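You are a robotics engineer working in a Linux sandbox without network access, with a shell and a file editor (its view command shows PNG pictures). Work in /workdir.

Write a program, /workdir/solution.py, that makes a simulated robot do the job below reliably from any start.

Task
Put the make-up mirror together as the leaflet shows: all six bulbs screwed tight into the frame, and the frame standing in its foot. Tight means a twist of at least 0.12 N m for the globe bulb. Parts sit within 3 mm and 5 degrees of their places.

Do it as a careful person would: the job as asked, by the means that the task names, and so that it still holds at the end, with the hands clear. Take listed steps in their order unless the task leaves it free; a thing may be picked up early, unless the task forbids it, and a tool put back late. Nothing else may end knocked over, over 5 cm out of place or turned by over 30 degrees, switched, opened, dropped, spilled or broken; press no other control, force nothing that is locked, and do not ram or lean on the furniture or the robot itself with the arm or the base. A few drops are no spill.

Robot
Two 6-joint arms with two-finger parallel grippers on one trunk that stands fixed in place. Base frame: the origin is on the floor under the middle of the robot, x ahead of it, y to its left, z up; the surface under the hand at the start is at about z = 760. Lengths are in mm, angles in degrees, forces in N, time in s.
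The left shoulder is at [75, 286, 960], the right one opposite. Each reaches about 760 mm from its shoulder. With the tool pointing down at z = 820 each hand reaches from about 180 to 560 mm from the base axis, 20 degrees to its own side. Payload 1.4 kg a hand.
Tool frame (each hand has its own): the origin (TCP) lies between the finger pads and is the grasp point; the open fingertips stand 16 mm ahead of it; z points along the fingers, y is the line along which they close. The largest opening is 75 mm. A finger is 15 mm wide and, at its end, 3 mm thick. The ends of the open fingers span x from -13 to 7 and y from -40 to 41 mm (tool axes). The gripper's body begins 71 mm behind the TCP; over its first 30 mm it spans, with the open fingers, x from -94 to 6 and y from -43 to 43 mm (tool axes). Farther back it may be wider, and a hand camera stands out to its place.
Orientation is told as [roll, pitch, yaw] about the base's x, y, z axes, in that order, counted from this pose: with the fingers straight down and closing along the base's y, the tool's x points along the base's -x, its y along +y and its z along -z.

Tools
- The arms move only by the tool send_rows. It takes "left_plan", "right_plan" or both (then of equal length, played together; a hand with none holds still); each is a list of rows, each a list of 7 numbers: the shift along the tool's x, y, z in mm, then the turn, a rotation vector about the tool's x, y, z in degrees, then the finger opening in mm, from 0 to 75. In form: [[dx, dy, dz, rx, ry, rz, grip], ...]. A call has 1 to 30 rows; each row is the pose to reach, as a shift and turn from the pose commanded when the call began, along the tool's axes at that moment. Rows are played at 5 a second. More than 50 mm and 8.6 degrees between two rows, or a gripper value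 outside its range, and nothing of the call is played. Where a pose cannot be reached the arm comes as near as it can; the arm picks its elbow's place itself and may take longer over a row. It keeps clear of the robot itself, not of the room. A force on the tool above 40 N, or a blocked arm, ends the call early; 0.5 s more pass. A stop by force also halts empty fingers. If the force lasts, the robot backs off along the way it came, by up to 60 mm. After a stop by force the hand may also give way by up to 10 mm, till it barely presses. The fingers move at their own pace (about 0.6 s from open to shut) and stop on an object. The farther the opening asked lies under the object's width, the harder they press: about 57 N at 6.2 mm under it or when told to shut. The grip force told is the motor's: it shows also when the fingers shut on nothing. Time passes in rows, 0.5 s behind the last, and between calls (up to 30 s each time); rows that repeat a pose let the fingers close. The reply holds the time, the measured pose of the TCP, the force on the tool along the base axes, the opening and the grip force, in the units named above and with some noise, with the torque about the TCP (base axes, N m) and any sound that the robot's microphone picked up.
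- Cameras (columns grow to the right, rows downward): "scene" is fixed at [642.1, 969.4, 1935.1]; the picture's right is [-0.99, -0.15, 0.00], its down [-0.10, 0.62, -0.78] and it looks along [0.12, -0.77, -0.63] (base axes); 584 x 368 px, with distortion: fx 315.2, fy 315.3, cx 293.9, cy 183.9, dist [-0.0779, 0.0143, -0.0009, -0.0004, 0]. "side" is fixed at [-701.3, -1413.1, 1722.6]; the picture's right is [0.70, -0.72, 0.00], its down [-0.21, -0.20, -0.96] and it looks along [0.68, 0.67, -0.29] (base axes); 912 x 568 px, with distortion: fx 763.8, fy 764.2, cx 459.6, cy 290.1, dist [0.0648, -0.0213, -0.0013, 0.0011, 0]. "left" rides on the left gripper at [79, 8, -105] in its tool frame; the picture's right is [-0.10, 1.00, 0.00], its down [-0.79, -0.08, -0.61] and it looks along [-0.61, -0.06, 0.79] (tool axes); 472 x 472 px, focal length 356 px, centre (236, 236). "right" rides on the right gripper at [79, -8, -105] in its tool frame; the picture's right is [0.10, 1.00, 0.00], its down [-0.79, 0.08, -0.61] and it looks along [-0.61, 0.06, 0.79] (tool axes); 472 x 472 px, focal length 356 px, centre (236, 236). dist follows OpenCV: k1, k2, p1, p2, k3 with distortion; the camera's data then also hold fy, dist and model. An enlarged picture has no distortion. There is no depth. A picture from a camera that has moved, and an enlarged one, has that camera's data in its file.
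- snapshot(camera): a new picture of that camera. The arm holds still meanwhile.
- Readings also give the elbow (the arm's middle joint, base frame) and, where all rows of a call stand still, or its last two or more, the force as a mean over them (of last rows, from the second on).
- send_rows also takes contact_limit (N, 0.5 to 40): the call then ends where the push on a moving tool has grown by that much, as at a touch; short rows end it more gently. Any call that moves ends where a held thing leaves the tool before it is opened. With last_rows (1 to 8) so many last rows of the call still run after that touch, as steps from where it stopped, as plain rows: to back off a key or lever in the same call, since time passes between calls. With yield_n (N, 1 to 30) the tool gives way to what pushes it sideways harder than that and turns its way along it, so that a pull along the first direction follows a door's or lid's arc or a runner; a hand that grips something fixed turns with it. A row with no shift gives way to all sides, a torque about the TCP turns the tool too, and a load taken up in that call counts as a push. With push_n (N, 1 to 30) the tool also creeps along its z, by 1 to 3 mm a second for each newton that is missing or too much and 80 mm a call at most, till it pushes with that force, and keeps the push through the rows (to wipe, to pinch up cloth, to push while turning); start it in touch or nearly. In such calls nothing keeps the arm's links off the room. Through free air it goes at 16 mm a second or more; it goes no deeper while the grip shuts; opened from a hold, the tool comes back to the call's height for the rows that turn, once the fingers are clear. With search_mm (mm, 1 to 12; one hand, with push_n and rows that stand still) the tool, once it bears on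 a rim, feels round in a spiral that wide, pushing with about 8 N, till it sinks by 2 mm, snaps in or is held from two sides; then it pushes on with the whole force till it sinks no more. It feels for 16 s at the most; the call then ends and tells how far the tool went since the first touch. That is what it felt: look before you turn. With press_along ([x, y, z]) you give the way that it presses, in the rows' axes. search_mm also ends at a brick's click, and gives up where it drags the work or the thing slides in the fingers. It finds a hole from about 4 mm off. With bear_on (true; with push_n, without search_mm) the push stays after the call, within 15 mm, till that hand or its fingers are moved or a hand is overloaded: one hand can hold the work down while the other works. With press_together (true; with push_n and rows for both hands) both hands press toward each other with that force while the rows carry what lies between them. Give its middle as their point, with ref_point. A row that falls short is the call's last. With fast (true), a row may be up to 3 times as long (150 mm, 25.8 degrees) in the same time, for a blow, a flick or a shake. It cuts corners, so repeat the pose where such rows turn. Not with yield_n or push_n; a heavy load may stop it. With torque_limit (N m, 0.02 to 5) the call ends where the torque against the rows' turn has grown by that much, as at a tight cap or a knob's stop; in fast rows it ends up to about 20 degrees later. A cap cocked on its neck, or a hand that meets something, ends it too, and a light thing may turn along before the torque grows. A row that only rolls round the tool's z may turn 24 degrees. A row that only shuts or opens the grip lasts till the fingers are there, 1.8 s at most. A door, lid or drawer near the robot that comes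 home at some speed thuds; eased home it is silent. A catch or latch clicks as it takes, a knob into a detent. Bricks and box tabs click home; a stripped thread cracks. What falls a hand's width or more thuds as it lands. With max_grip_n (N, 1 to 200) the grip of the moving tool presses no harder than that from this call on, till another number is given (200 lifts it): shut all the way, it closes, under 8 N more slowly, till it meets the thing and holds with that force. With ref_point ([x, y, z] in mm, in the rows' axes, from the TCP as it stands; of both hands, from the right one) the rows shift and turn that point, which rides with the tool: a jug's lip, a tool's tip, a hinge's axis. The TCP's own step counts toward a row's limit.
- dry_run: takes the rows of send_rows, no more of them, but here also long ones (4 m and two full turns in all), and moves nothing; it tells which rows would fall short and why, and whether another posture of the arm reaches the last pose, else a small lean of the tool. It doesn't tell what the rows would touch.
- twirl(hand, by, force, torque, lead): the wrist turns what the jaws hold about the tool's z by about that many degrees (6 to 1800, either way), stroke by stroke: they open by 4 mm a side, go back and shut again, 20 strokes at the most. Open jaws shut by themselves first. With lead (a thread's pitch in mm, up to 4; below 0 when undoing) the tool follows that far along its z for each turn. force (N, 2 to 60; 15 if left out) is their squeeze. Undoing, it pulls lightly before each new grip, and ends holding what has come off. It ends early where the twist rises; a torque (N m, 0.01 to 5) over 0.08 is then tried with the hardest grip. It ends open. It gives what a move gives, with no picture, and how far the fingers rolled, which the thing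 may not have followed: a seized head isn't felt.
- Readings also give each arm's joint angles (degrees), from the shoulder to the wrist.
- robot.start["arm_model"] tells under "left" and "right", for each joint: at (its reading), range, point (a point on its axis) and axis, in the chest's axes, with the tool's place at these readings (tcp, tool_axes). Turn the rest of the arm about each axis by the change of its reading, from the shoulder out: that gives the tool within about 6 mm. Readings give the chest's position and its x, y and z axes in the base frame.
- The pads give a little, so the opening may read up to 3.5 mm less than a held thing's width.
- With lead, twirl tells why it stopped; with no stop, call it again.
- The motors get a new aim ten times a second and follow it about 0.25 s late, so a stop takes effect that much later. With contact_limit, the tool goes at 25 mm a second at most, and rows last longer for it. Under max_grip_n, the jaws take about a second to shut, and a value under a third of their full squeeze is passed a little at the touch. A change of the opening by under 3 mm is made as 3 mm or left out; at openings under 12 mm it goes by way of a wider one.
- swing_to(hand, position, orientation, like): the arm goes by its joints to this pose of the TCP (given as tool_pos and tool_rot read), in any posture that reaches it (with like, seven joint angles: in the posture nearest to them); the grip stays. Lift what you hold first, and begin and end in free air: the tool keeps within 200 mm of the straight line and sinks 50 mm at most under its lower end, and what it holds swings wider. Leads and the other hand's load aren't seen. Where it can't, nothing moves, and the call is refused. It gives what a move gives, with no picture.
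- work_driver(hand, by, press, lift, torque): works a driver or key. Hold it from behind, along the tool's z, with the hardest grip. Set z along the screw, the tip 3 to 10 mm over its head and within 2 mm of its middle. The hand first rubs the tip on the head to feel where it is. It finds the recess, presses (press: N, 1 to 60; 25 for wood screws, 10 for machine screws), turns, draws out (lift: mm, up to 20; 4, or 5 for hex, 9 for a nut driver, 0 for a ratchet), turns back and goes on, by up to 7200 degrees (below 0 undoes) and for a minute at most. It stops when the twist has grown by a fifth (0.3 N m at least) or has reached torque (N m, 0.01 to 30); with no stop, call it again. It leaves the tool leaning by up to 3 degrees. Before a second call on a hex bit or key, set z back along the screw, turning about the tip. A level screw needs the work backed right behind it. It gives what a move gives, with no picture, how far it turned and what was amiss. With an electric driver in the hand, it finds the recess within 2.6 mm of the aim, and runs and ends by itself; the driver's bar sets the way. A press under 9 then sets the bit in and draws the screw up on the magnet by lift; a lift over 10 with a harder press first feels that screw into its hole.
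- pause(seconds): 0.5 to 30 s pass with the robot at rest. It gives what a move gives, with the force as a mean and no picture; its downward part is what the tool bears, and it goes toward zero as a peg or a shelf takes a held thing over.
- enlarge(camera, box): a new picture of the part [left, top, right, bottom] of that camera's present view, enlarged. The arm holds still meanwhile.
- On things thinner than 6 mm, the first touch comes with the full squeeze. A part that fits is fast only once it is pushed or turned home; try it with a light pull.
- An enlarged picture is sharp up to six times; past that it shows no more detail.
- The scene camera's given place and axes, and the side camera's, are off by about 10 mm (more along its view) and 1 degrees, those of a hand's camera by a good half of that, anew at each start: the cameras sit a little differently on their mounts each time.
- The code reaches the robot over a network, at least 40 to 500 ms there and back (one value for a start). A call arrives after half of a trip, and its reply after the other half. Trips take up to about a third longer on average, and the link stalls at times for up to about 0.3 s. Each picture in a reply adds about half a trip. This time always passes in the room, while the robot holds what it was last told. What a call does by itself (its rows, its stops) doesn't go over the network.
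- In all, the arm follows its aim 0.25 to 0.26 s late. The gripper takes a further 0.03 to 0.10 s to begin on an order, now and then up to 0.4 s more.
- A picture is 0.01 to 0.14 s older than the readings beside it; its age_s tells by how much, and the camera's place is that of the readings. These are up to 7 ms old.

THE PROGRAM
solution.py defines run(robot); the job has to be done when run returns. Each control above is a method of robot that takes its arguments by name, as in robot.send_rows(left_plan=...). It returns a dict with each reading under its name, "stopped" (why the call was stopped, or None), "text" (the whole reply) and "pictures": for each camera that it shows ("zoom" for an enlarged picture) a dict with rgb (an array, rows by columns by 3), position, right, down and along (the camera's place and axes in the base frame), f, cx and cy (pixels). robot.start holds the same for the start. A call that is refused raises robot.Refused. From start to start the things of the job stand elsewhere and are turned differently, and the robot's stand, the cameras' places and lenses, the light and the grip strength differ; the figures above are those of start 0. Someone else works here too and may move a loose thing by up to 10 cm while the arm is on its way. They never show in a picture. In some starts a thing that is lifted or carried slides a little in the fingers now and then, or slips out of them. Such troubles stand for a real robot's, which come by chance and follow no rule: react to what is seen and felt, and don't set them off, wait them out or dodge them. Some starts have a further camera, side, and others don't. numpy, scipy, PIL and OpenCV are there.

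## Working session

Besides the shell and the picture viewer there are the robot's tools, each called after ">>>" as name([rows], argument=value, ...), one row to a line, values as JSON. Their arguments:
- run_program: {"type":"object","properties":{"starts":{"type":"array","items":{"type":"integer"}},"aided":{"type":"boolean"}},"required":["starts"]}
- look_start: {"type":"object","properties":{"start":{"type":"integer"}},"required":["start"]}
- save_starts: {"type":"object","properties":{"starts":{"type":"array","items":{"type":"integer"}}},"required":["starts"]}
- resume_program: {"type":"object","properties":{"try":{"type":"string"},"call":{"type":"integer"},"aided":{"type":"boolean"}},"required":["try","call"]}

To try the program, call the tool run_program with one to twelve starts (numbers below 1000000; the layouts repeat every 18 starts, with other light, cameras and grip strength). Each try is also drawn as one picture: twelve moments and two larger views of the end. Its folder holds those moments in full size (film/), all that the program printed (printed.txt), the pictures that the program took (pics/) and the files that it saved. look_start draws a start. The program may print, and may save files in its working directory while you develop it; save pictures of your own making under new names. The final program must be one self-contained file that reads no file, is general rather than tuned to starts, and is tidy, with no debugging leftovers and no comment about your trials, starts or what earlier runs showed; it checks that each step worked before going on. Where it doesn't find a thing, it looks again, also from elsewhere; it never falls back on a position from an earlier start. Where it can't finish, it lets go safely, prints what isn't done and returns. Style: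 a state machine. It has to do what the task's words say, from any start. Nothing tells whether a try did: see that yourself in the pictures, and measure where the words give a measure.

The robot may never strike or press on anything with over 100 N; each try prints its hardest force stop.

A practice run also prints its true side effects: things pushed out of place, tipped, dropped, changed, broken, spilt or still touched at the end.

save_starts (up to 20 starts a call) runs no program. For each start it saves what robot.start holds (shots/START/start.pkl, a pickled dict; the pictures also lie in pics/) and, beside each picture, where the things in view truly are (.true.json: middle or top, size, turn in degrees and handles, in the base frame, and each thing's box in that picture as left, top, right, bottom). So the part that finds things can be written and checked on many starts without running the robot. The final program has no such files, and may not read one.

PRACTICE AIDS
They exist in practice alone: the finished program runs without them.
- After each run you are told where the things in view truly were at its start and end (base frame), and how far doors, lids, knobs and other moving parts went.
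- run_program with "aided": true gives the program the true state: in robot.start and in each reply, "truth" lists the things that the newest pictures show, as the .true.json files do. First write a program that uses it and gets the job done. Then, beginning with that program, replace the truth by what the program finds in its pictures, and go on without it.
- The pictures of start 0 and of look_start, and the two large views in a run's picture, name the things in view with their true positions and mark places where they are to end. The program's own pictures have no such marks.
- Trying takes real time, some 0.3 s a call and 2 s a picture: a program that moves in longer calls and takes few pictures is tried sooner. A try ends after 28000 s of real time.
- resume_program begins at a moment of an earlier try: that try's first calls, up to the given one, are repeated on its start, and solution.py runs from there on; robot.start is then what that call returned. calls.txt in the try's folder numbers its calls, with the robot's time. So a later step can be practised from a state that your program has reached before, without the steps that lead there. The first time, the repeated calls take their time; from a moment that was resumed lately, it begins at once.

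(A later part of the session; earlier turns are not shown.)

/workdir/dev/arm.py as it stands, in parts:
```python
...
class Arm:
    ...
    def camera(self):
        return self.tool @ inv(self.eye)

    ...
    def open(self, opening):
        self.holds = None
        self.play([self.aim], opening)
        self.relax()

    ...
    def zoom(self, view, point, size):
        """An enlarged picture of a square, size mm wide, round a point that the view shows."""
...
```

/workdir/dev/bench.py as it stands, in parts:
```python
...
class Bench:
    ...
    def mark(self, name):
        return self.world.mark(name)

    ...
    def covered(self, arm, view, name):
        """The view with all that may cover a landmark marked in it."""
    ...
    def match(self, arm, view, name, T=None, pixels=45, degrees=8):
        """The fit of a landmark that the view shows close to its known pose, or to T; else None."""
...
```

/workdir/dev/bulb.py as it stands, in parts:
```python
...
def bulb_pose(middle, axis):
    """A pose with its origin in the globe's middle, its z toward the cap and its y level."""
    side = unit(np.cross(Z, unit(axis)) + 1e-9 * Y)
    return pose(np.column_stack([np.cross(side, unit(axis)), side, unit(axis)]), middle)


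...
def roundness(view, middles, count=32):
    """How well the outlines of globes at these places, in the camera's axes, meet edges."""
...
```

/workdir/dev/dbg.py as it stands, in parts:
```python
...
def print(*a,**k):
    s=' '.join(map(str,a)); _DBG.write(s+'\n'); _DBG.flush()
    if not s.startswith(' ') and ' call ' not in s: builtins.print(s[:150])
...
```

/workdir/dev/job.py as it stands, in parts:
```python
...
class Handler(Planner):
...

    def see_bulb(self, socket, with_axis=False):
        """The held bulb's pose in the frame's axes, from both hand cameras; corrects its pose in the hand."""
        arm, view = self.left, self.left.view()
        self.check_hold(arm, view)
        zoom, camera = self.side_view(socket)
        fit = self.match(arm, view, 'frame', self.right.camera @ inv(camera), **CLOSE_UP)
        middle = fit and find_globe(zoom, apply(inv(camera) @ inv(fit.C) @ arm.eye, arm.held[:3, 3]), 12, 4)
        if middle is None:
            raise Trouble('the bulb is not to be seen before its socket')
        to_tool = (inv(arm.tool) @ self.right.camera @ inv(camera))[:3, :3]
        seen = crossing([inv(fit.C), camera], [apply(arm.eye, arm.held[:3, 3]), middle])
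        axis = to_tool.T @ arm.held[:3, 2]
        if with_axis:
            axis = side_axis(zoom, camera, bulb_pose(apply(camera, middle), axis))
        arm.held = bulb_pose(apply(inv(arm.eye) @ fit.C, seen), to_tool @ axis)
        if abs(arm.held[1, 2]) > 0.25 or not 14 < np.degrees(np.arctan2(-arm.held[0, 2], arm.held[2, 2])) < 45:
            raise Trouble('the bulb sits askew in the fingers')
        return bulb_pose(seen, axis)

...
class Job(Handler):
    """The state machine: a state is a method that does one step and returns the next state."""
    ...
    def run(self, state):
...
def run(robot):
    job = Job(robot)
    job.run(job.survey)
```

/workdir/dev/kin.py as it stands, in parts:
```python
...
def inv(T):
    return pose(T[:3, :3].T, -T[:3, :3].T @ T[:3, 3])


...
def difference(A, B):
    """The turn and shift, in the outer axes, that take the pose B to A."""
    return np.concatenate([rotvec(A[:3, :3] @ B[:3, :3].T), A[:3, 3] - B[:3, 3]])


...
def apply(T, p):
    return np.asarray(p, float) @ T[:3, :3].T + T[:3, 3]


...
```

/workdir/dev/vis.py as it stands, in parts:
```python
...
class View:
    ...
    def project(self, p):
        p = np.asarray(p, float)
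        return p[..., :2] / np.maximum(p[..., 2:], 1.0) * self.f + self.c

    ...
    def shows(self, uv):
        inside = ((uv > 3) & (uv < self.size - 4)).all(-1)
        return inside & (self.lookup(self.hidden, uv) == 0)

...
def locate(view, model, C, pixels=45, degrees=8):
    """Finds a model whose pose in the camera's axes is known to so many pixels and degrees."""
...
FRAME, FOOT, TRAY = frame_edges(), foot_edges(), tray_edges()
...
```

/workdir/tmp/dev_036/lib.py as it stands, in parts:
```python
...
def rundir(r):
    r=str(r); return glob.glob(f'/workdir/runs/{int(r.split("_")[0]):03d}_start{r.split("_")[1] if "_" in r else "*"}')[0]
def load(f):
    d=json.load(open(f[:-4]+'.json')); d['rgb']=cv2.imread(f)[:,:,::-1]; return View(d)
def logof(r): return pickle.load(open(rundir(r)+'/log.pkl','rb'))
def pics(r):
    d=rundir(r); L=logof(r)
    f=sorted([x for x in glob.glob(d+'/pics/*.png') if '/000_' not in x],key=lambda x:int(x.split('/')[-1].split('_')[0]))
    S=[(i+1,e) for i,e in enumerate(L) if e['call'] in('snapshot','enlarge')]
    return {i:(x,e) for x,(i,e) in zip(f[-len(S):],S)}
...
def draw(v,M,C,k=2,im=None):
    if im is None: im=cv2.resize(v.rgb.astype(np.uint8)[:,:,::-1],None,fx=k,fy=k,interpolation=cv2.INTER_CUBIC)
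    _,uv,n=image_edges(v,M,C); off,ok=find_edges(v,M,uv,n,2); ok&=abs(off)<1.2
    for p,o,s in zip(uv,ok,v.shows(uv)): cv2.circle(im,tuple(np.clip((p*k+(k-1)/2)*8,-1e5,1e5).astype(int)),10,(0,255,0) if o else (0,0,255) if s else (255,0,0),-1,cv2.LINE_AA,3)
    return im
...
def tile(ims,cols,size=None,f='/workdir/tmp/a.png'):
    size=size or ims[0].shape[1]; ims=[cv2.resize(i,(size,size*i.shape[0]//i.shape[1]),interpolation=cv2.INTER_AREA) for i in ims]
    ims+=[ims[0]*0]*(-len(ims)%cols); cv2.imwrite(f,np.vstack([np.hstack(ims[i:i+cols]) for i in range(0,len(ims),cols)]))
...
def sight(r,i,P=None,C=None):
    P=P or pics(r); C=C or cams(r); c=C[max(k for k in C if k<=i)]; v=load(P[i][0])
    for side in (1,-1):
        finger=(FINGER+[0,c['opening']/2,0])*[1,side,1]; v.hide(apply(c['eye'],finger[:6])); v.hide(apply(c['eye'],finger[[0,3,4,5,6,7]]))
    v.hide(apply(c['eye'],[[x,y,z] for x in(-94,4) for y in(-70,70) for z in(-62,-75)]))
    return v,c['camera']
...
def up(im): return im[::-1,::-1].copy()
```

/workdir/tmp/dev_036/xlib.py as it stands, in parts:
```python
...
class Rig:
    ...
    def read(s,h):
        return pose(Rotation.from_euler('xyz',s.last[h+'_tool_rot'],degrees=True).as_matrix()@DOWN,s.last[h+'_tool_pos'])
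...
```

View /workdir/tmp/a.png

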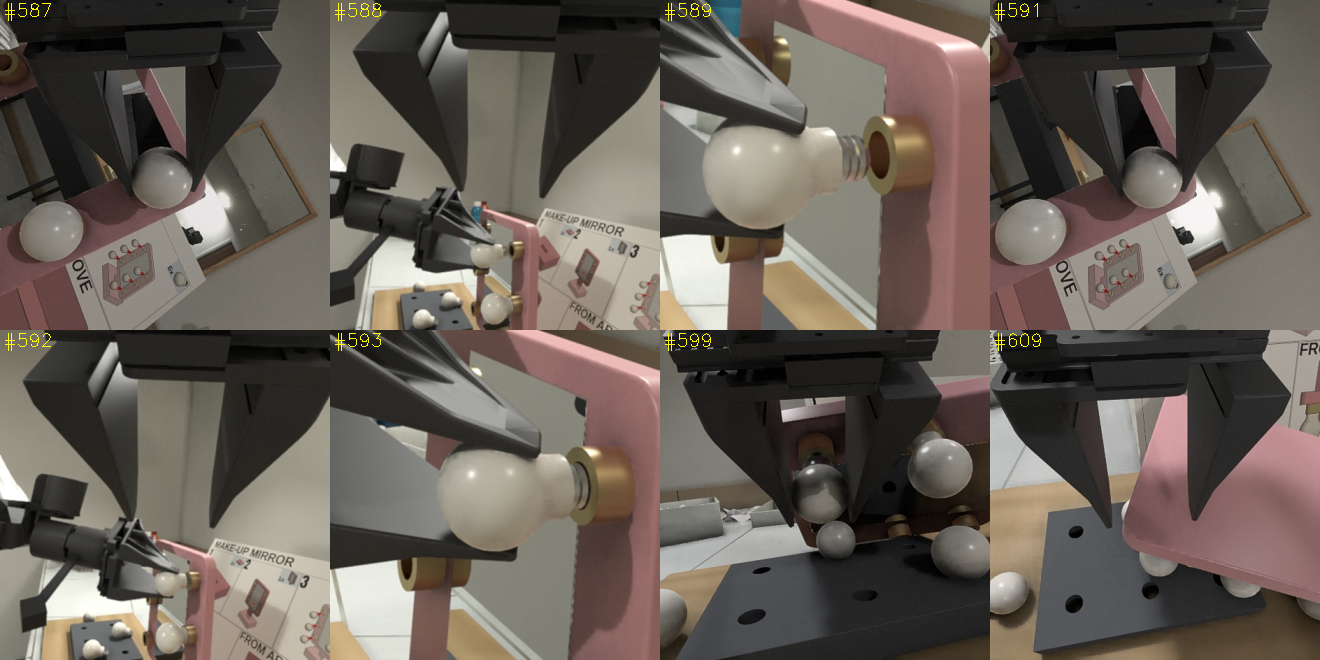

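```bash
cd /workdir/dev; cat bulb.py
```

```text
# ---------------------------------------------------------------- bulbs

NECK, NECK_END, CAP, THREAD_END = 9.4, 22.0, 6.3, 31.0
THREAD = np.array([r * heading(a, 0) + s * Z for r, s in ((6.4, 24), (6.4, 27), (6.4, 30), (3, 34)) for a in range(0, 360, 45)])


def bulb_radius(s):
    """The bulb's radius at a distance s from the globe's middle toward the cap."""
    stem = np.interp(s, [0, NECK_END, NECK_END + 0.01, THREAD_END, CAP_END, CAP_END + 0.01],
                     [NECK, NECK, CAP, CAP, 2.5, 0], left=0)
    return np.maximum(np.sqrt(np.maximum(GLOBE ** 2 - s ** 2, 0)), stem)


def past_bulb(points, rays, along):
    """Which of the rays, followed so far from these points, stay outside a bulb."""
    probe = points[:, None] + rays[:, None] * along[:, None]
    return (np.hypot(probe[..., 0], probe[..., 1]) >= bulb_radius(probe[..., 2])).all(1)


def bulb_outline(eye):
    """The outline of a bulb, its z toward the cap, as it is seen from eye."""
    def ring(axis, count):
        u = unit(np.cross(axis, eye + [0.01, 0.02, 0] + 9 * np.roll(axis, 1)))
        a = np.arange(count)[:, None] * 2 * np.pi / count
        return np.cos(a) * u + np.sin(a) * np.cross(axis, u)

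    distance, across = np.linalg.norm(eye), max(np.hypot(*eye[:2]), 2 * NECK)
    toward, k = unit([*eye[:2] + 1e-6, 0]), GLOBE / np.linalg.norm(eye)
    n = ring(eye / distance, 48) * np.sqrt(1 - k * k) + k * eye / distance
    parts = [(GLOBE * n, n, np.cross(n, eye))]
    for radius, along in ((NECK, np.arange(15.5, 21, 1.0)), (CAP, np.arange(22.5, 31, 1.2))):
        for side in (1, -1):
            n = toward * radius / across + np.cross(Z, toward) * side * np.sqrt(1 - (radius / across) ** 2)
            parts.append((radius * n + np.outer(along, Z), np.tile(n, (len(along), 1)), np.tile(Z, (len(along), 1))))
    for radius, s, count in ((NECK, NECK_END, 28), (CAP, THREAD_END, 18)):
        n = ring(Z, count)
        parts.append((radius * n + s * Z, n + Z, np.cross(Z, n)))
    points, outward, tangents = (np.vstack(a) for a in zip(*parts))
    rays = (points - eye) / np.linalg.norm(points - eye, axis=1, keepdims=True)
    normals = np.cross(rays, tangents)
    normals *= (np.sign((normals * outward).sum(1)) / (np.linalg.norm(normals, axis=1) + 1e-9))[:, None]
    free = past_bulb(points + 0.5 * normals, rays, np.arange(-45, 45, 0.8))
    tangents = tangents / np.linalg.norm(tangents, axis=1, keepdims=True)
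    return Edges(points, points, normals, tangents, 'any', 1).only(free)


def bulb_pose(middle, axis):
    """A pose with its origin in the globe's middle, its z toward the cap and its y level."""
    side = unit(np.cross(Z, unit(axis)) + 1e-9 * Y)
    return pose(np.column_stack([np.cross(side, unit(axis)), side, unit(axis)]), middle)


def fit_bulb(sights, T, reaches=(8, 5, 3, 2), spread=(30, 30, 30, 30), expected=None):
    """Fits a bulb's pose to pairs of a picture and its camera's pose. spread is how far its axis
    (degrees) and its middle's x, y and z (mm) may lie from the expected ones."""
    expected = T if expected is None else expected
    prior = np.diag(1 / np.array([spread[0]] * 2 + list(spread), float) ** 2)
    for reach in reaches:
        rows, offsets, stem, visible = [], [], [], []
        for view, camera in sights:
            model = bulb_outline(apply(inv(T), camera[:3, 3]))
            C = inv(camera) @ T
            P, uv, n = image_edges(view, model, C)
            offset, found = find_edges(view, model, uv, n, reach)
            shown = view.shows(uv)
            g = (np.column_stack([n, -(n * P[:, :2]).sum(1) / P[:, 2]]) * view.f / P[:, 2:]) @ camera[:3, :3].T
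            lever = np.outer(model.front[:, 2] * (model.front[:, 2] > 15.2), T[:3, 2])
            rows.append(np.hstack([np.radians(np.cross(lever, g)), g])[found & shown])
            offsets.append(offset[found & shown])
            stem.append(lever.any(1)[found & shown])
            visible.append(lever.any(1)[shown])
        J, r, stem, visible = np.vstack(rows), *map(np.concatenate, (offsets, stem, visible))
        back = np.concatenate([np.degrees(np.cross(T[:3, 2], expected[:3, 2])), expected[:3, 3] - T[:3, 3]])
        x = np.zeros(6)
        for scale in (1, 0.6, 0.4, 0.3, 0.3):
            w = 1 / (1 + ((r - J @ x) / (scale * reach)) ** 2) ** 2
            x = np.linalg.solve(J.T @ (J * w[:, None]) + prior, J.T @ (w * r) + prior @ back)
        T = moved(T, x)
    good = abs(r - J @ x) < 1.0
    return T, (good & ~stem).sum() / max((~visible).sum(), 16), (good & stem).sum() / max(visible.sum(), 10)


def roundness(view, middles, count=32):
    """How well the outlines of globes at these places, in the camera's axes, meet edges."""
    distance = np.linalg.norm(middles, axis=1)[:, None, None]
    toward = middles[:, None] / distance
    side = np.cross(toward, Y)
    side /= np.linalg.norm(side, axis=-1, keepdims=True)
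    a = np.arange(count)[:, None] * 2 * np.pi / count
    rim = (np.cos(a) * side + np.sin(a) * np.cross(toward, side)) * GLOBE / np.sqrt(1 - (GLOBE / distance) ** 2)
    uv = view.project(middles[:, None] + rim)
    t = np.roll(uv, -1, 1) - np.roll(uv, 1, 1)
    n = t[..., ::-1] * [1, -1] / (np.linalg.norm(t, axis=-1, keepdims=True) + 1e-9)
    shown = view.shows(uv)
    return (view.edginess(uv, n) * shown).sum(1) / np.maximum(shown.sum(1), 0.6 * count)


def find_globe(view, near, across, deep):
    """The middle of the globe within so many mm of a point in the camera's axes, or None."""
    if near[2] < 60:
        return None
    axes = bulb_pose(near, near)[:3, :3]
    for half, count in ((across, int(across * view.f / near[2]) + 3), (near[2] / view.f * 2, 9)):
        s = np.linspace(-half, half, count)
        middles = near + np.stack(np.meshgrid(s, s, np.linspace(-deep, deep, 7)), -1).reshape(-1, 3) @ axes.T
        score = roundness(view, middles)
        near, deep = middles[score.argmax()], deep / 3
    if score.max() < 0.5:
        return None
    return fit_bulb([(view, pose())], bulb_pose(near, near), (2, 2, 1.5), (0.1, 3, 3, 3))[0][:3, 3]


def spot_globes(view, camera, height, allowed):
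    """Places at about this height, where allowed, that look like white globes; the roundest first."""
    uv = np.stack(np.meshgrid(*[np.arange(8, n - 8, 2.0) for n in view.size]), -1).reshape(-1, 2)
    rays = view.ray(uv)
    reach = (height - camera[2, 3]) / np.minimum(rays @ camera[2, :3], -0.01)
    middles = rays * reach[:, None]
    rgb = view.lookup(cv2.GaussianBlur(view.rgb, (0, 0), 4), uv)
    pale = (rgb.min(1) > 0.7 * rgb.max(1)) & (rgb.max(1) > 50)
    middles = middles[pale & view.shows(uv) & (reach < 520) & allowed(apply(camera, middles))]
    score = np.max([roundness(view, middles * k, 24) for k in (0.95, 1.0, 1.06)], 0) if len(middles) else np.zeros(0)
    places = []
    while score.max(initial=0) > 0.38:
        best = middles[score.argmax()]
        score[np.linalg.norm(middles - best, axis=1) < 20] = 0
        if find_globe(view, best, 3, 0.08 * np.linalg.norm(best)) is not None:
            places.append(apply(camera, best))
    return places


def crossing(cameras, middles):
    """The point that the cameras see at these places; their directions count more than the distances."""
    points = [apply(camera, middle) for camera, middle in zip(cameras, middles)]
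    rays = [unit(point - camera[:3, 3]) for camera, point in zip(cameras, points)]
    weights = [np.eye(3) - 0.9 * np.outer(ray, ray) for ray in rays]
    return np.linalg.solve(sum(weights), sum(w @ point for w, point in zip(weights, points)))


def stem_score(sights, T, slack):
    """How well a bulb's outline meets edges, allowing its axis to be so many degrees off, and its
    thread a place of much detail."""
    total = 0.0
    for view, camera in sights:
        C, eye = inv(camera) @ T, apply(inv(T), camera[:3, 3])
        outline = bulb_outline(eye)
        P, uv, n = image_edges(view, outline, C)
        reach = view.f / P[:, 2:] * (0.5 + np.radians(slack) * outline.front[:, 2:] * (outline.front[:, 2:] > 15))
        near = np.max([view.edginess(uv + k * reach * n, n) for k in (-1, -0.5, 0, 0.5, 1)], 0)
        total += ((near - 0.4) * view.shows(uv)).sum()
        uv = view.project(apply(C, THREAD[past_bulb(THREAD, unit(eye)[None], np.arange(1.5, 40))]))
        total += ((view.lookup(view.detail, uv) - 0.5) * view.shows(uv)).sum()
    return total


def find_stem(sights, middle, axes):
    """The pose of the bulb with its globe here and about one of these axes that fits the pictures best."""
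    rough = sorted((bulb_pose(middle, axis) for axis in axes), key=lambda T: stem_score(sights, T, 4))[-6:]
    fits = [fit_bulb(sights, T, (5, 3, 2, 2), (6, 0.3, 0.3, 0.3))[0] for T in rough]
    return bulb_pose(middle, max(fits, key=lambda T: stem_score(sights, T, 0))[:3, 2])


def side_axis(view, camera, near):
    """The axis of a bulb near this pose that is seen from its side. Its lean toward the camera
    shows less well, so half of that is taken from near."""
    sight, axis = unit(near[:3, 3] - camera[:3, 3]), near[:3, 2]
    starts = [moved(near, np.append(turn * sight, (0, 0, 0))) for turn in (0, -8, 8, -16, 16)]
    fits = [fit_bulb([(view, camera)], T, (12, 8, 5, 3, 2), (8, 1, 1, 1)) for T in starts]
    T, _, stem = max(fits, key=lambda fit: fit[2])
    normal = unit(np.cross(T[:3, 2], sight))
    return unit(T[:3, 2] + axis - normal * (normal @ axis)) if stem > 0.45 else axis


ALL_AXES = np.array([heading(azimuth, elevation) for elevation in (-38, -19, 0, 18, 36, 54, 72, 89)
                     for azimuth in np.arange(0, 360, 8 / np.cos(np.radians(elevation)))])
```

```bash
cd /workdir/dev; cat >> lib.py <<'E'
class Done(BaseException): pass
class Replay:
    """Gives back the logged replies of a run."""
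    class Refused(Exception): pass
    def __init__(s,r,at,stop=None):
        s.L,s.P,s.i,s.stop=logof(r),pics(r),at,stop; s.start=s.L[at-1]
    def __getattr__(s,name):
        def f(**k):
            if s.i==s.stop or s.i>=len(s.L): raise Done()
            e=dict(s.L[s.i]); s.i+=1
            if e['call']!=name: print('replay differs at',s.i,name,e['call']); raise Done()
            if s.i in s.P:
                fn=s.P[s.i][0]; d=json.load(open(fn[:-4]+'.json')); d['rgb']=cv2.imread(fn)[:,:,::-1].copy()
                e['pictures']={'zoom' if name=='enlarge' else k['camera']:d}
            return e
        return f
def replay(r,at,stop=None):
    d=pickle.load(open(rundir(r)+f'/state_{at}.pkl','rb')); b=Job(Replay(r,at,stop))
    for k,o in(('bench',b),('world',b.world),('left',b.left),('right',b.right)): vars(o).update(d[k])
    b.arm=b.arm and getattr(b,b.arm); b.state=getattr(b,d['state']); return b
def caught(f):
    """Runs f; returns the locals of the frames at a Trouble, by function name."""
    try: f()
    except (Trouble,Done) as e:
        print('->',type(e).__name__,e); t=e.__traceback__; out={}
        while t: out[t.tb_frame.f_code.co_name]=t.tb_frame.f_locals; t=t.tb_next
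        print(list(out)); return out
import warnings; warnings.simplefilter('ignore')
E
cat > t24.py <<'E'
from lib import *
j=replay('46_20',574); o=caught(j.state); print(j.link.robot.i)
l=o['see_bulb']; print(l['fit'],l['middle'])
arm=j.left; view=l['view']; camera=l['camera']; zoom=l['zoom']
T=j.right.camera@inv(camera); print('frame by right vs mark',difference(T,j.mark('frame')))
C=inv(arm.camera)@T; v=j.covered(arm,view,'frame')
f=locate(v,FRAME,C,30,0.5); print(f.share,f.count,difference(f.C,C))
ims=[draw(v,FRAME,C),draw(v,FRAME,f.C),draw(zoom,FRAME,inv(camera))]
if l['fit']:
    p=apply(inv(camera)@inv(l['fit'].C)@arm.eye,arm.held[:3,3]); cv2.circle(ims[2],tuple((2*zoom.project(p)).astype(int)),8,(255,0,255),2); print(p)
tile([up(i) for i in ims],3,600)
E
python3 t24.py; cat vis.py | sed -n 95,313p
```

```text
-> Trouble the bulb is not to be seen before its socket
['caught', 'start_bulb', 'feel_in', 'see_bulb']
593
<lib.Fit object at 0x7f45a4097570> None
frame by right vs mark [ 0.85  2.62  0.01  7.02  1.43 -0.19]
0.686046511627907 59 [-0.02  0.11 -0.23 -2.72 -1.53 -0.28]
[  -2.7  -112.3   319.81]

    def only(self, keep):
        return Edges(*[a[keep] for a in vars(self).values()])

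    def seen_from(self, eye):
        wall = ((eye - self.front) * self.normal).sum(1) > 0
        return np.where(wall[:, None], self.back, self.front), self.normal, self.tangent


def prism(centre, half, radius, axis, front, back, channel, sign, step=4.0):
    """Edges of a rounded rectangle drawn out along an axis; sign tells whether the channel is
    higher (1) or lower (-1) inside it."""
    points, normals = [], []
    for k in range(4):
        n = np.array([np.cos(k * np.pi / 2), np.sin(k * np.pi / 2)])
        t = np.array([-n[1], n[0]])
        out, along = half[k % 2], half[1 - k % 2] - radius
        count = int(2 * along / step)
        for s in (np.arange(count) + 0.5) / max(count, 1) * 2 - 1:
            points.append(n * out + t * s * along)
            normals.append(n)
        count = int(radius * np.pi / 2 / step + 0.5)
        for a in (np.arange(count) + 0.5) / max(count, 1) * np.pi / 2:
            m = n * np.cos(a) + t * np.sin(a)
            points.append(n * (out - radius) + t * along + m * radius)
            normals.append(m)
    points, normals = np.array(points) + centre, np.insert(normals, axis, 0, 1)
    return Edges(np.insert(points, axis, front, 1), np.insert(points, axis, back, 1), normals,
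                 np.cross(np.eye(3)[axis], normals), channel, sign)


def image_edges(view, model, C):
    """The model's points in the camera's axes and in the picture, with their normals there."""
    points, normal, tangent = model.seen_from(inv(C)[:3, 3])
    P = apply(C, points)
    uv = view.project(P)
    t = view.project(P + 0.1 * tangent @ C[:3, :3].T) - uv
    n = np.column_stack([-t[:, 1], t[:, 0]]) / (np.linalg.norm(t, axis=1, keepdims=True) + 1e-12)
    n *= np.sign(((view.project(P + 0.1 * normal @ C[:3, :3].T) - uv) * n).sum(1))[:, None]
    return P, uv, n


def step_strength(model, inner, outer):
    """How well pairs of colours fit the inside and outside of the model's edges."""
    strength = np.zeros(inner.shape[:-1])
    for name in set(model.channel):
        m = model.channel == name
        if name == 'any':
            strength[m] = np.linalg.norm(inner[m] - outer[m], axis=-1) / 90
        else:
            strength[m] = colour(name, inner[m]) - colour(name, outer[m])
    return strength * model.sign.reshape((-1,) + (1,) * (strength.ndim - 1))


def find_edges(view, model, uv, n, reach):
    """Offsets along the normals n to the nearest fitting edge, and which of them were found."""
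    s = np.arange(-reach - 5, reach + 5.01, 0.5)
    profile = view.sample(uv[:, None] + n[:, None] * s[None, :, None])
    strength = step_strength(model, profile[:, 5:-15], profile[:, 15:-5])
    k = np.argmax(np.minimum(strength, 1.3 + 0.1 * strength) * (1 - 0.5 * (s[10:-10] / reach) ** 2), 1)
    i = np.arange(len(k))
    change = profile[i, k + 5] - profile[i, k + 15]
    window = (profile[i[:, None], k[:, None] + np.arange(4, 17)] * change[:, None]).sum(-1)
    slope = window[:, :-2] - window[:, 2:]
    j = np.clip(np.argmax(slope, 1), 1, 9)
    a, b, c = slope[i, j - 1], slope[i, j], slope[i, j + 1]
    offset = s[k + 5 + j] + 0.5 * np.clip(0.5 * (a - c) / np.minimum(a - 2 * b + c, -1e-6), -1, 1)
    found = (strength[i, k] > 0.22) & (b >= a) & (b >= c) & view.shows(uv + n * offset[:, None])
    return offset, found


class Fit:
    """A model's pose C in the camera's axes; share of its visible edge points that the picture
    bears out, their count, and the covariance of turn (degrees) and shift (mm)."""

    def __init__(self, C, share, count, covariance):
        self.C, self.share, self.count, self.covariance = C, share, count, covariance


def refine(views, model, C, reaches=(10, 7, 5, 3, 2), spread=(8, 30), expected=None):
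    """Fits the model's pose to the edges in pictures taken from one place."""
    expected = C if expected is None else expected
    prior = np.diag(1 / np.repeat(np.asarray(spread, float), 3) ** 2)
    for reach in reaches:
        rows, offsets, visible = [], [], 0
        for view in views:
            P, uv, n = image_edges(view, model, C)
            offset, found = find_edges(view, model, uv, n, reach)
            shown = view.shows(uv) & (P[:, 2] > 20)
            g = np.column_stack([n, -(n * P[:, :2]).sum(1) / P[:, 2]]) * view.f / P[:, 2:]
            rows.append(np.hstack([np.cross(P - C[:3, 3], g) * np.pi / 180, g])[found & shown])
            offsets.append(offset[found & shown])
            visible += shown.sum()
        J, r = np.vstack(rows), np.concatenate(offsets)
        back = difference(expected, C)
        x = np.zeros(6)
        for scale in (1, 0.6, 0.4, 0.3, 0.3):
            w = 1 / (1 + ((r - J @ x) / (scale * reach)) ** 2) ** 2
            H = J.T @ (J * w[:, None]) + prior
            x = np.linalg.solve(H, J.T @ (w * r) + prior @ back)
        C = moved(C, x)
    count = int((abs(r - J @ x) < 1.2).sum())
    return Fit(C, count / max(visible, 1), count, np.linalg.inv(H))


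def edge_score(view, model, C, shifts, gap=3):
    """How well the model's outline, moved by each of the shifts in the picture, meets edges."""
    _, uv, n = image_edges(view, model, C)
    score = np.zeros(len(shifts))
    for name in set(model.channel):
        m = model.channel == name
        image = cv2.GaussianBlur(colour(name, view.rgb), (0, 0), gap / 2)
        at = uv[m] + shifts[:, None]
        step = (view.lookup(image, at - gap * n[m]) - view.lookup(image, at + gap * n[m])) * model.sign[m]
        score += ((np.clip(step, -0.1, 0.5) - 0.1) * view.shows(at)).sum(1)
    return score


def spot(view, camera, model, T, reach, yaws):
    """The pose, slid from T over the table by up to reach and turned by one of the yaws, at which
    the model's coloured outline best meets edges."""
    model = model.only(model.channel != 'light')
    model = model.only(np.arange(len(model.front)) % (len(model.front) // 60) == 0)
    image = cv2.GaussianBlur(colour(model.channel[0], view.rgb), (0, 0), 2.5)
    grid = np.arange(-reach, reach + 1, 5.0)
    slides = np.stack(np.meshgrid(grid, grid, 0), -1).reshape(-1, 3)
    best = []
    for yaw in yaws:
        turned = moved(T, np.array([0, 0, yaw, 0, 0, 0]))
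        P, _, n = image_edges(view, model, inv(camera) @ turned)
        uv = view.project(P + (slides @ camera[:3, :3])[:, None])
        step = (view.lookup(image, uv - 6 * n) - view.lookup(image, uv + 6 * n)) * model.sign
        score = ((np.clip(step, -0.1, 0.6) - 0.15) * view.shows(uv)).sum(1)
        best.append((score.max(), shifted(turned, slides[score.argmax()])))
    return max(best, key=lambda b: b[0])[1]


def locate(view, model, C, pixels=45, degrees=8):
    """Finds a model whose pose in the camera's axes is known to so many pixels and degrees."""
    grid = np.arange(-pixels, pixels + 1, 3.0)
    shifts = np.stack(np.meshgrid(grid, grid), -1).reshape(-1, 2)
    sparse = model.only(np.arange(len(model.front)) % 2 == 0)
    starts = []
    for roll in (-6, -3, 0, 3, 6) if degrees > 1 else (-1.5, 0, 1.5):
        turned = pose(rot(C[:3, 3], roll)) @ C
        score = edge_score(view, sparse, turned, shifts)
        middle = np.clip(image_edges(view, sparse, turned)[1].mean(0), 0, view.size)
        swing = np.cross(view.ray(middle), view.ray(middle + shifts[score.argmax()]))
        starts.append((score.max(), pose(from_rotvec(np.degrees(swing))) @ turned))
    starts.sort(key=lambda s: -s[0])
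    return max((refine([view], model, C0, spread=(degrees, 30), expected=C) for _, C0 in starts[:2]), key=lambda fit: fit.count)


# ---------------------------------------------------------------- the kit

TABLE_Z, BOARD_Z = 760.0, 769.0
FOOT_HEIGHT = 32.0
FACE_X, MOUTH_X, TONGUE_END = -8.0, -21.0, -150.0
SOCKETS = [np.array([MOUTH_X, y, z]) for z in (-70.0, 0.0, 70.0) for y in (68.0, -68.0)]
GLOBE, CAP_END = 17.0, 34.0


def frame_edges():
    """The frame in its own axes: x into the sockets, z from the tongue to the top."""
    plate = prism((0, 0), (90, 105), 17, 0, -7.2, 7.2, 'pink', 1)
    tongue = prism((0, -135.5), (24.8, 15), 0, 0, -5.4, 5.4, 'pink', 1)
    edges = (plate.only((plate.normal[:, 2] > -0.5) | (abs(plate.front[:, 1]) > 36))
             + tongue.only(tongue.normal[:, 2] < 0.5)
             + prism((0, 0), (47.5, 91.3), 0, 0, -8.7, -8.7, 'pink', -1))
    for _, y, z in SOCKETS:
        edges += prism((y, z), (11.1, 11.1), 11.1, 0, MOUTH_X, FACE_X, 'pink', -1)
        edges += prism((y, z), (6.6, 6.6), 6.6, 0, MOUTH_X, MOUTH_X, 'light', -1, step=3)
    return edges


def foot_edges():
    """The foot, with its origin under the middle of the slot, which runs along y."""
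    return (prism((0, 0), (45, 70), 0, 2, FOOT_HEIGHT - 0.5, 0.5, 'pink', 1, step=3)
            + prism((0, 0), (6.4, 25.4), 0, 2, FOOT_HEIGHT - 1, FOOT_HEIGHT - 1, 'light', -1, step=2))


def tray_edges():
    edges = prism((0, 0), (64.1, 94.4), 0, 2, 18, 0, 'warm', -1)
    for x in (-35, 35):
        for y in (-65, 0, 65):
            edges += prism((x, y), (6.6, 6.6), 6.6, 2, 18, 18, 'light', -1, step=2.5)
    return edges


def finger_edges(opening):
    """The outline of both fingers' ends as the hand's camera sees it, in the tool's axes."""
    corners = np.array([[-43.2, 1.5, -26], [-8.2, -0.2, 14.4], [3.5, 0.4, 17], [5, 2.6, 16.3], [4.9, 7.6, -11]])
    outward = np.array([[-0.5, -1, 0.5], [0, -1, 0.3], [0.5, 0, 1], [0.2, 1, 0.2]])
    points, normals, tangents = [], [], []
    for side in ([1, 1, 1], [1, -1, 1]):
        for a, b, n, count in zip(corners, corners[1:], outward, (24, 6, 3, 18)):
            for t in np.arange(1, count + 1) / (count + 1):
                points.append((a + (b - a) * t + [0, opening / 2, 0]) * side)
                normals.append(n * side)
                tangents.append(unit(b - a) * side)
    return Edges(np.array(points), np.array(points), np.array(normals), np.array(tangents), 'light', -1)


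FRAME, FOOT, TRAY = frame_edges(), foot_edges(), tray_edges()
MODELS = {'frame': FRAME, 'foot': FOOT, 'tray': TRAY}


def fit_fingers(view, opening, C):
    """The tool's true pose in the camera's axes, from the fingers in the picture; C is the told one."""
    model = finger_edges(opening)
    grid = np.arange(-36, 36.1, 2.0)
    shifts = np.stack(np.meshgrid(grid, grid), -1).reshape(-1, 2)
    starts = []
    for depth in range(104, 162, 2):
        trial = pose(C[:3, :3], (0, 0, depth))
        score = edge_score(view, model, trial, shifts, gap=2)
        shift = shifts[score.argmax()] * trial[2, 3] / view.f
        starts.append((score.max(), pose(p=(*shift, 0)) @ trial))
    return refine([view], model, max(starts, key=lambda s: s[0])[1], (5, 4, 3, 2, 2), (0.4, 30), C)
```

View /workdir/tmp/a.png

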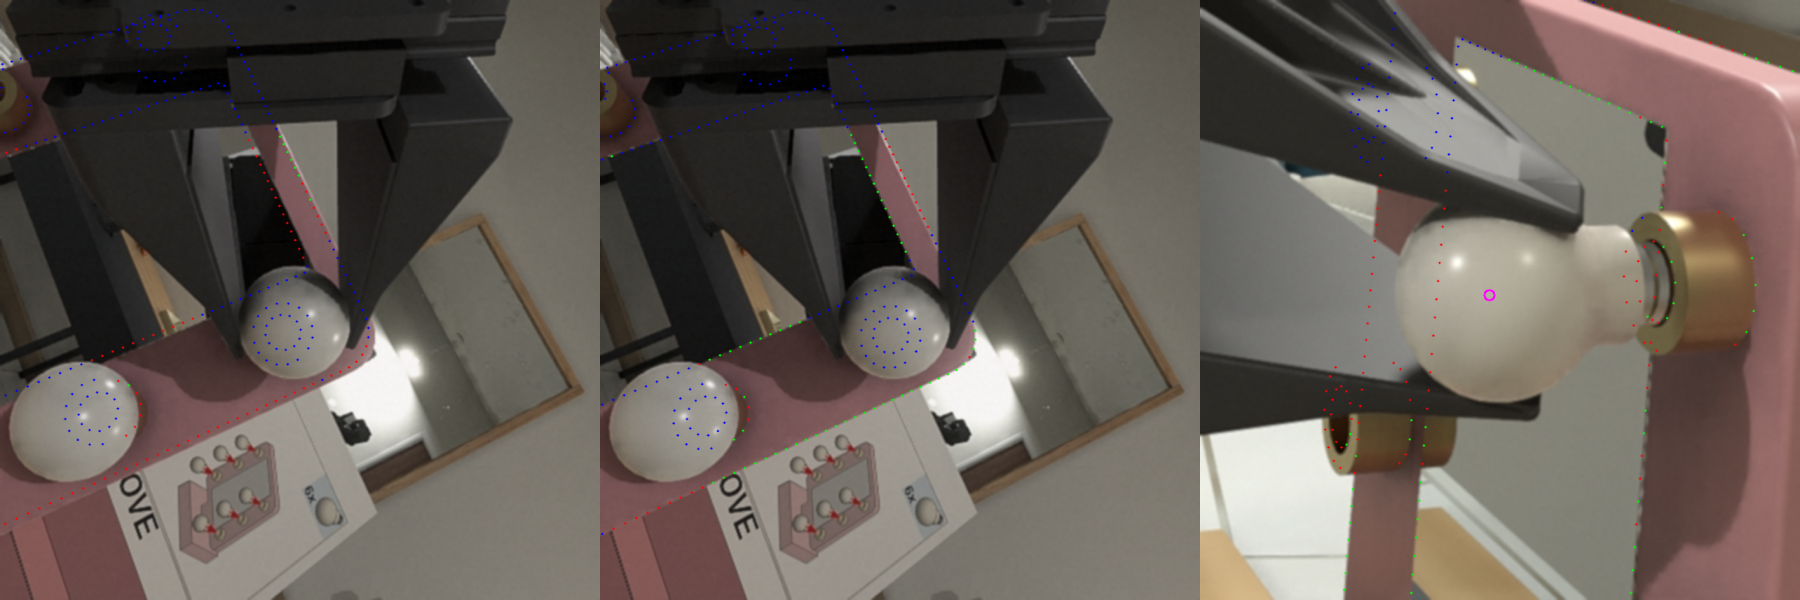

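```bash
cd /workdir/dev; sed -n 1,82p vis.py; cat >> t24.py <<'E'
near=p; axes = bulb_pose(near, near)[:3, :3]
s=np.linspace(-12,12,int(12*zoom.f/near[2])+3); print(len(s))
m=near + np.stack(np.meshgrid(s, s, np.linspace(-4, 4, 7)), -1).reshape(-1, 3) @ axes.T
sc=roundness(zoom,m); b=m[sc.argmax()]; print(sc.max(),(b-near)@axes)
im=cv2.resize(zoom.rgb.astype(np.uint8)[:,:,::-1],None,fx=2,fy=2)
uv=np.stack(np.meshgrid(np.arange(zoom.size[0]),np.arange(zoom.size[1])),-1).astype(float)
sh=cv2.resize(zoom.shows(uv).astype(np.uint8),None,fx=2,fy=2); im[sh==0,2]=200
cv2.circle(im,tuple((2*zoom.project(b)).astype(int)),int(2*zoom.f*17/b[2]),(255,0,255),1)
tile([up(im)],1,700)
E
python3 t24.py
```

```text
# ---------------------------------------------------------------- pictures

def colour(name, rgb):
    """How pink, warm or light a colour is, scaled so that the kit's edges make a step of about 1."""
    r, g, b = rgb[..., 0], rgb[..., 1], rgb[..., 2]
    total = r + g + b + 30
    if name == 'pink':
        return (r + b - 2 * g) / total / 0.15
    if name == 'warm':
        return (r - b) / total / 0.18
    return np.log(total) / 0.7


class View:
    """One picture; points are given in its camera's axes (right, down, along)."""

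    def __init__(self, picture):
        self.rgb = cv2.GaussianBlur(np.asarray(picture['rgb'], np.float32), (0, 0), 0.7)
        self.f, self.c = float(picture['f']), np.array([picture['cx'], picture['cy']], float) - 0.5
        axes = np.column_stack([picture[k] for k in ('right', 'down', 'along')])
        self.told = pose(Rotation.from_matrix(axes).as_matrix(), picture['position'])
        self.size = np.array(self.rgb.shape[1::-1])
        self.hidden = np.zeros(self.rgb.shape[:2], np.uint8)

    def project(self, p):
        p = np.asarray(p, float)
        return p[..., :2] / np.maximum(p[..., 2:], 1.0) * self.f + self.c

    def ray(self, uv):
        uv = np.asarray(uv, float)
        d = np.concatenate([(uv - self.c) / self.f, np.ones(uv.shape[:-1] + (1,))], -1)
        return d / np.linalg.norm(d, axis=-1, keepdims=True)

    def sample(self, uv):
        at = [uv[..., 1], uv[..., 0]]
        return np.stack([map_coordinates(self.rgb[..., k], at, order=1, mode='nearest') for k in range(3)], -1)

    def lookup(self, image, uv):
        ij = np.clip(np.round(uv).astype(int), 0, self.size - 1)
        return image[ij[..., 1], ij[..., 0]]

    def shows(self, uv):
        inside = ((uv > 3) & (uv < self.size - 4)).all(-1)
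        return inside & (self.lookup(self.hidden, uv) == 0)

    @cached_property
    def slopes(self):
        """Products of the colour slopes across and down the picture, summed over the colours."""
        image = cv2.GaussianBlur(np.sqrt(self.rgb + 8), (0, 0), 1.0)
        du, dv = cv2.Sobel(image, cv2.CV_32F, 1, 0) / 8, cv2.Sobel(image, cv2.CV_32F, 0, 1) / 8
        return np.stack([(du * du).sum(-1), (du * dv).sum(-1), (dv * dv).sum(-1)], -1)

    @cached_property
    def detail(self):
        """From 0 to 1, how much the picture changes round each pixel."""
        energy = self.slopes[..., 0] + self.slopes[..., 2]
        return cv2.GaussianBlur(energy / (energy + 0.1), (0, 0), 1.0)

    def edginess(self, uv, n):
        """From 0 to 1, how clearly an edge with the normal n passes through each of these pixels."""
        g = self.lookup(self.slopes, uv)
        across = g[..., 0] * n[..., 0] ** 2 + 2 * g[..., 1] * n[..., 0] * n[..., 1] + g[..., 2] * n[..., 1] ** 2
        total = g[..., 0] + g[..., 2]
        return np.maximum(4 * across - 3 * total, 0) / (total + 0.02)

    def hide(self, points):
        """Marks the convex hull of these points as covered by something else."""
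        hull = cv2.convexHull(np.clip(self.project(points), -9000, 9000).astype(np.int32))
        cv2.fillConvexPoly(self.hidden, hull, 1)
        cv2.polylines(self.hidden, [hull], True, 1, 7)

    def behind(self, balls):
        """A copy of the view in which these balls (x, y, z, radius) cover what lies behind them."""
        view = copy(self)
        view.hidden = self.hidden.copy()
        for ball in balls[balls[:, 2] > 40]:
            cv2.circle(view.hidden, self.project(ball[:3]).astype(int).tolist(), int(self.f * (ball[3] + 2) / ball[2]) + 2, 1, -1)
        return view


-> Trouble the bulb is not to be seen before its socket
['caught', 'start_bulb', 'feel_in', 'see_bulb']
593
<lib.Fit object at 0x7fda3d643570> None
frame by right vs mark [ 0.85  2.62  0.01  7.02  1.43 -0.19]
0.686046511627907 59 [-0.02  0.11 -0.23 -2.72 -1.53 -0.28]
[  -2.7  -112.3   319.81]
60
0.4716821488206565 [-0.61 -1.42  0.  ]
```

View /workdir/tmp/a.png

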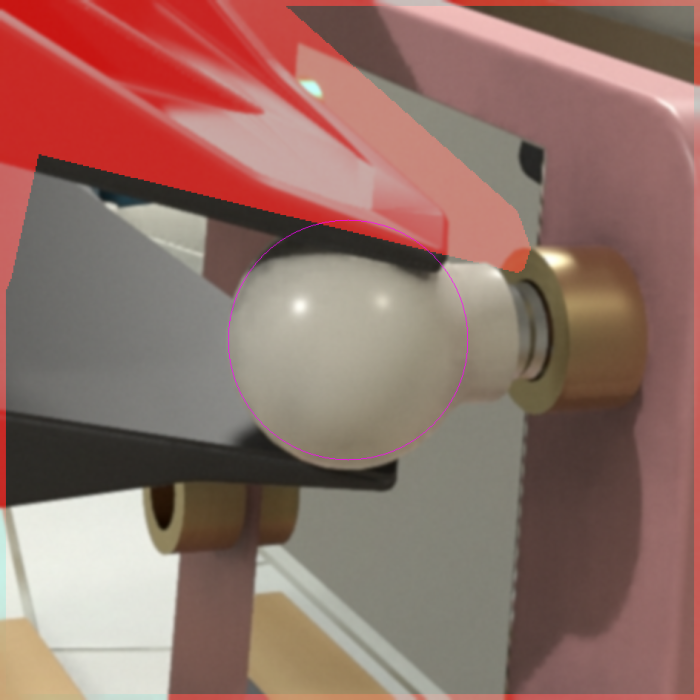

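```bash
cd /workdir/runs; grep -v -e depth -e ' bulb \[' 046_start24/dbg.txt | cut -c1-170 | head -90
```

```text
survey call 0 t 0.0 cpu 0
  #52 scan (-85,273,18 116/0) (-124,185,17 -179/-39) (-73,370,17 84/0) (28,111,17 21/0) (-41,-9,16 -132/0) (-87,115,17 70/-19)
move_bulb call 52 t 133.1 cpu 32
  #56 left again (-85,274,18 116/0) (-84,272,15 117/0)
  #64 picked [-1.57  0.13 11.82] meant [-2.  0. 11.] open 32.1 z [ 0.22 -0.13 -0.97] axis [ 0.81  0.55 -0.22]
  #77 left again (-35,166,33 35/-16) (-33,164,32 33/-16)
  #77 put (-35,166,33 35/-16) tilt 30
move_bulb call 77 t 200.1 cpu 46
  #81 left again (28,112,17 21/0) (28,111,17 22/0)
  #91 picked [-7.58  0.   10.39] meant [-2.  0.  7.] open 32.3 z [ 0.18  0.18 -0.97] axis [-0.89 -0.4   0.23]
  #104 left again (-35,230,33 -10/-16) (-33,230,32 -16/-12)
  #104 put (-35,230,33 -10/-16) tilt 6
move_bulb call 104 t 269.9 cpu 58
  #108 left again (-87,115,17 70/-19) (-88,114,17 70/-18)
  #116 picked [-5.03 -0.1  10.25] meant [-2.  0.  7.] open 32.5 z [ 0.  0. -1.] axis [-0.95 -0.08  0.31]
  #129 left again (35,230,33 -10/-16) (34,230,34 -6/-16)
  #129 put (35,230,33 -10/-16) tilt 2
move_bulb call 129 t 335.8 cpu 72
  #133 left again (-74,370,17 84/0) (-73,369,17 84/0)
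  #141 picked [-3.91 -0.07  9.08] meant [-2.  0.  7.] open 32.7 z [ 0.    0.26 -0.97] axis [-0.96 -0.11  0.26]
  #154 left again (35,295,33 -10/-16) (35,295,33 -9/-15)
  #154 put (35,295,33 -10/-16) tilt 1
move_bulb call 154 t 403.2 cpu 84
  #158 left again (-125,186,17 -179/-39) (-124,180,14 172/-39)
move_bulb: the bulb is not where it should be
recover call 168 t 442.1 cpu 89
  obs #173 left tray share 0.88 n 70 d 4.4 off [ 1.39  0.5  -0.14 -0.18 -2.34 -1.17] res [0.   0.15 0.52]
  #182 left again (-35,295,33 50/-16) (-35,296,32 53/-16)
  #182 put (-35,295,33 50/-16) tilt 7
survey call 182 t 474.9 cpu 94
  obs #223 left tray share 0.72 n 44 d 8.5 REJECTED off [  5.46  -3.17  -1.81  35.25  36.95 -41.16] res [ 35.25  36.95 -41.16]
  #229 scan (-34,295,31 54/-14) (36,294,32 -10/-16) (-34,228,33 -17/-13) (-34,166,33 35/-14) (34,228,32 -6/-16) (-42,-8,17 -133/1)
move_bulb call 229 t 600.3 cpu 119
  obs #231 left tray share 0.75 n 44 d 11.9 REJECTED off [ -5.89  -7.55  -4.71  36.06  34.29 -50.59] res [ 36.06  34.29 -50.59]
  #233 left again (-42,-8,17 -133/1) (-42,-8,17 -132/1)
  #243 picked [-1.43 -0.1   7.74] meant [-2.  0.  7.] open 31.9 z [-0.18 -0.18 -0.97] axis [-0.97  0.04  0.25]
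  #254 left again (35,165,33 -85/-16) (36,165,33 -83/-16)
  #254 put (35,165,33 -85/-16) tilt 1
take_frame call 254 t 664.5 cpu 127
  #268 frame hold [-0.56 -0.84  0.08  2.07 -0.13  1.02] 22.2
  #270 frame hold [-0.48 -0.58  0.16  1.97  0.05  1.32] 22.2
  #273 frame hold [-0.44 -1.08  0.23  2.56 -0.01  1.14] 22.2
stand_frame call 273 t 708.8 cpu 128
  #279 tongue [ 5.88  8.45 -0.14 -9.61  7.83 28.46] F [-4.0, -3.3, -4.2]
  #285 tongue [ 5.93  8.24  0.02 -5.66 10.14 13.31] F [3.1, 1.8, -3.7]
  #291 tongue [ 6.13  8.11 -0.69 -4.93  6.65  5.11] F [0.9, 0.2, -0.3]
  #295 tongue [ 0.5   1.34 -0.13 -0.66  1.72 -8.76] F [-2.9, -2.9, -2.7]
  #297 tongue [ 0.42  1.3  -0.12 -0.52  1.67 -8.67] F [-2.9, -2.9, -2.7]
  #301 tongue [ -0.57  -1.39   0.23   0.89   1.58 -21.58] F [-1.7, -0.8, -1.8]
  #305 tongue [ -0.11  -0.28   0.36   1.1    2.09 -21.85] F [-2.9, -2.5, 0.0]
  #309 tongue [ -0.15  -0.1    0.59   1.41   2.22 -21.52] F [-3.1, -1.4, 0.2]
  #313 tongue [ -0.23   0.31   0.6   -0.68   1.64 -22.9 ] F [-2.9, -1.5, -2.0]
  #319 standing [ 0.06 -1.03  0.18 -3.28 -0.19  0.11]
fetch call 319 t 791.9 cpu 132
  #323 left again (-36,293,31 54/-14) (-35,295,33 54/-13)
fetch: the bulb is not where it should be
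recover call 325 t 808.4 cpu 134
survey call 330 t 816.7 cpu 134
  #337 standing [ 0.09 -1.    0.38 -4.28  0.05  0.48]
  #371 scan (36,294,32 -10/-16) (-35,296,33 54/-13) (35,164,34 -83/-16) (34,231,34 -6/-16) (-34,229,33 -17/-14) (-35,167,35 35/-15)
fetch call 371 t 923.9 cpu 152
  #375 left again (-35,296,33 54/-13) (-35,296,33 53/-15)
fetch: the bulb is not where it should be
recover call 377 t 939.3 cpu 155
survey call 381 t 944.6 cpu 155
  #388 standing [-0.07 -1.12  0.1  -3.46 -0.21  0.29]
  #432 scan (-36,228,33 -17/-14) (34,231,33 -5/-15) (-35,295,33 53/-16) (35,293,32 -9/-16) (-34,166,34 34/-15) (35,165,33 -83/-16)
fetch call 432 t 1072.9 cpu 177
  #436 left again (-35,295,33 53/-16) (-35,295,33 53/-15)
fetch: the bulb is not where it should be
recover call 438 t 1089.8 cpu 180
survey call 443 t 1098.0 cpu 180
  #450 standing [-0.03 -1.06  0.26 -4.25  0.15  0.67]
  #482 scan (-35,294,32 53/-15) (-35,230,33 -17/-15) (36,295,32 -9/-16) (-34,166,33 34/-15) (37,167,32 -82/-16) (34,229,33 -6/-16)
fetch call 482 t 1196.9 cpu 197
  #486 left again (-35,294,32 53/-15) (-34,294,32 53/-14)
fetch: the bulb is not where it should be
recover call 488 t 1214.0 cpu 199
survey call 493 t 1222.0 cpu 199
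  #500 standing [-0.07 -0.99  0.2  -3.32 -0.3   0.28]
  obs #532 left tray share 0.71 n 66 d 5.1 REJECTED off [-1.16  1.54  0.09 -0.39  5.16  1.56] res [-0.39  5.16  1.56]
  #532 scan (-34,294,32 53/-15) (-35,229,33 -17/-15) (35,295,32 -9/-16) (-34,166,33 34/-15) (37,167,32 -82/-17) (34,231,33 -5/-16)
fetch call 532 t 1320.8 cpu 216
  #536 left again (-34,294,32 53/-15) (-35,295,32 53/-15)
fetch: the bulb is not where it should be
recover call 538 t 1339.0 cpu 219
survey call 542 t 1344.3 cpu 219
  #549 standing [ 0.03 -0.86  0.31 -4.27  0.29  0.66]
  #581 scan (35,294,33 -10/-15) (-35,296,33 54/-14) (35,165,34 -83/-16) (34,231,33 -5/-16) (-34,228,34 -17/-15) (-34,167,34 35/-15)
fetch call 581 t 1447.0 cpu 238
```

```bash
cd /workdir/dev; cat > t25.py <<'E'
from lib import *
import re
ims=[]
def probe(r,at):
    j=replay(r,at); o=caught(j.state); l=o.get('globe')
    if not l: return
    arm=l['arm']; i=j.link.robot.i; v,_=sight(r,i); near=apply(inv(arm.camera),l['near']); across=l['across']
    axes = bulb_pose(near, near)[:3, :3]; s=np.linspace(-20,20,90)
    m=near + np.stack(np.meshgrid(s, s, np.linspace(-16, 16, 17)), -1).reshape(-1, 3) @ axes.T
    sc=roundness(v,m); b=m[sc.argmax()]; print(r,i,across,'near',near,sc.max(),(b-near)@axes)
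    im=cv2.resize(v.rgb.astype(np.uint8)[:,:,::-1],None,fx=2,fy=2)
    uv=np.stack(np.meshgrid(np.arange(v.size[0]),np.arange(v.size[1])),-1).astype(float)
    sh=cv2.resize(v.shows(uv).astype(np.uint8),None,fx=2,fy=2); im[sh==0,2]+=40
    for p,c in((near,(0,255,255)),(b,(255,0,255))): cv2.circle(im,tuple((2*v.project(p)).astype(int)),int(2*v.f*17/p[2]),c,1)
    im=up(im); cv2.putText(im,f'{r} #{i}',(5,40),0,1.2,(0,255,255),2); ims.append(im)
for r in sys.argv[1:]:
    t=open(rundir(r)+'/dbg.txt').read().split('\n'); at=None; n=0
    for l in t:
        m=re.match(r'(\w+) call (\d+)',l)
        if m: at=int(m[2])
        if 'not where it should be' in l and n<2: probe(r,at); n+=1
tile(ims,3,560)
E
python3 t25.py 46_24 46_25 46_36 46_37
```

```text
-> Trouble the bulb is not where it should be
['caught', 'move_bulb', 'pick', 'check_hold', 'globe']
46_24 168 9 near [ -2.44  -7.42 143.81] 0.48790101394865615 [ 4.72 -2.47  4.  ]
-> Trouble the bulb is not where it should be
['caught', 'fetch', 'pick', 'globe']
46_24 325 12 near [ -2.29 -37.42 189.39] 0.48899529747856907 [ 8.76 -0.22 -2.  ]
-> Trouble the bulb is not where it should be
['caught', 'screw', 'globe']
46_25 464 12 near [  2.5   -2.71 155.29] 0.40861370508061845 [-1.57  0.22 12.  ]
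-> Trouble the bulb is not where it should be
['caught', 'fetch', 'pick', 'globe']
46_36 406 6 near [  0.85 -16.34 153.6 ] 0.48349662937683396 [-1.12  1.57 16.  ]
-> Trouble the bulb is not where it should be
['caught', 'fetch', 'pick', 'globe']
46_37 906 6 near [  0.13 -12.18 145.69] 0.4075629360470454 [ 0.67 -0.67 16.  ]
-> Trouble the bulb is not where it should be
['caught', 'fetch', 'pick', 'globe']
46_37 942 6 near [  0.79 -11.94 146.18] 0.43056075618970996 [ 2.02  1.12 -8.  ]
```

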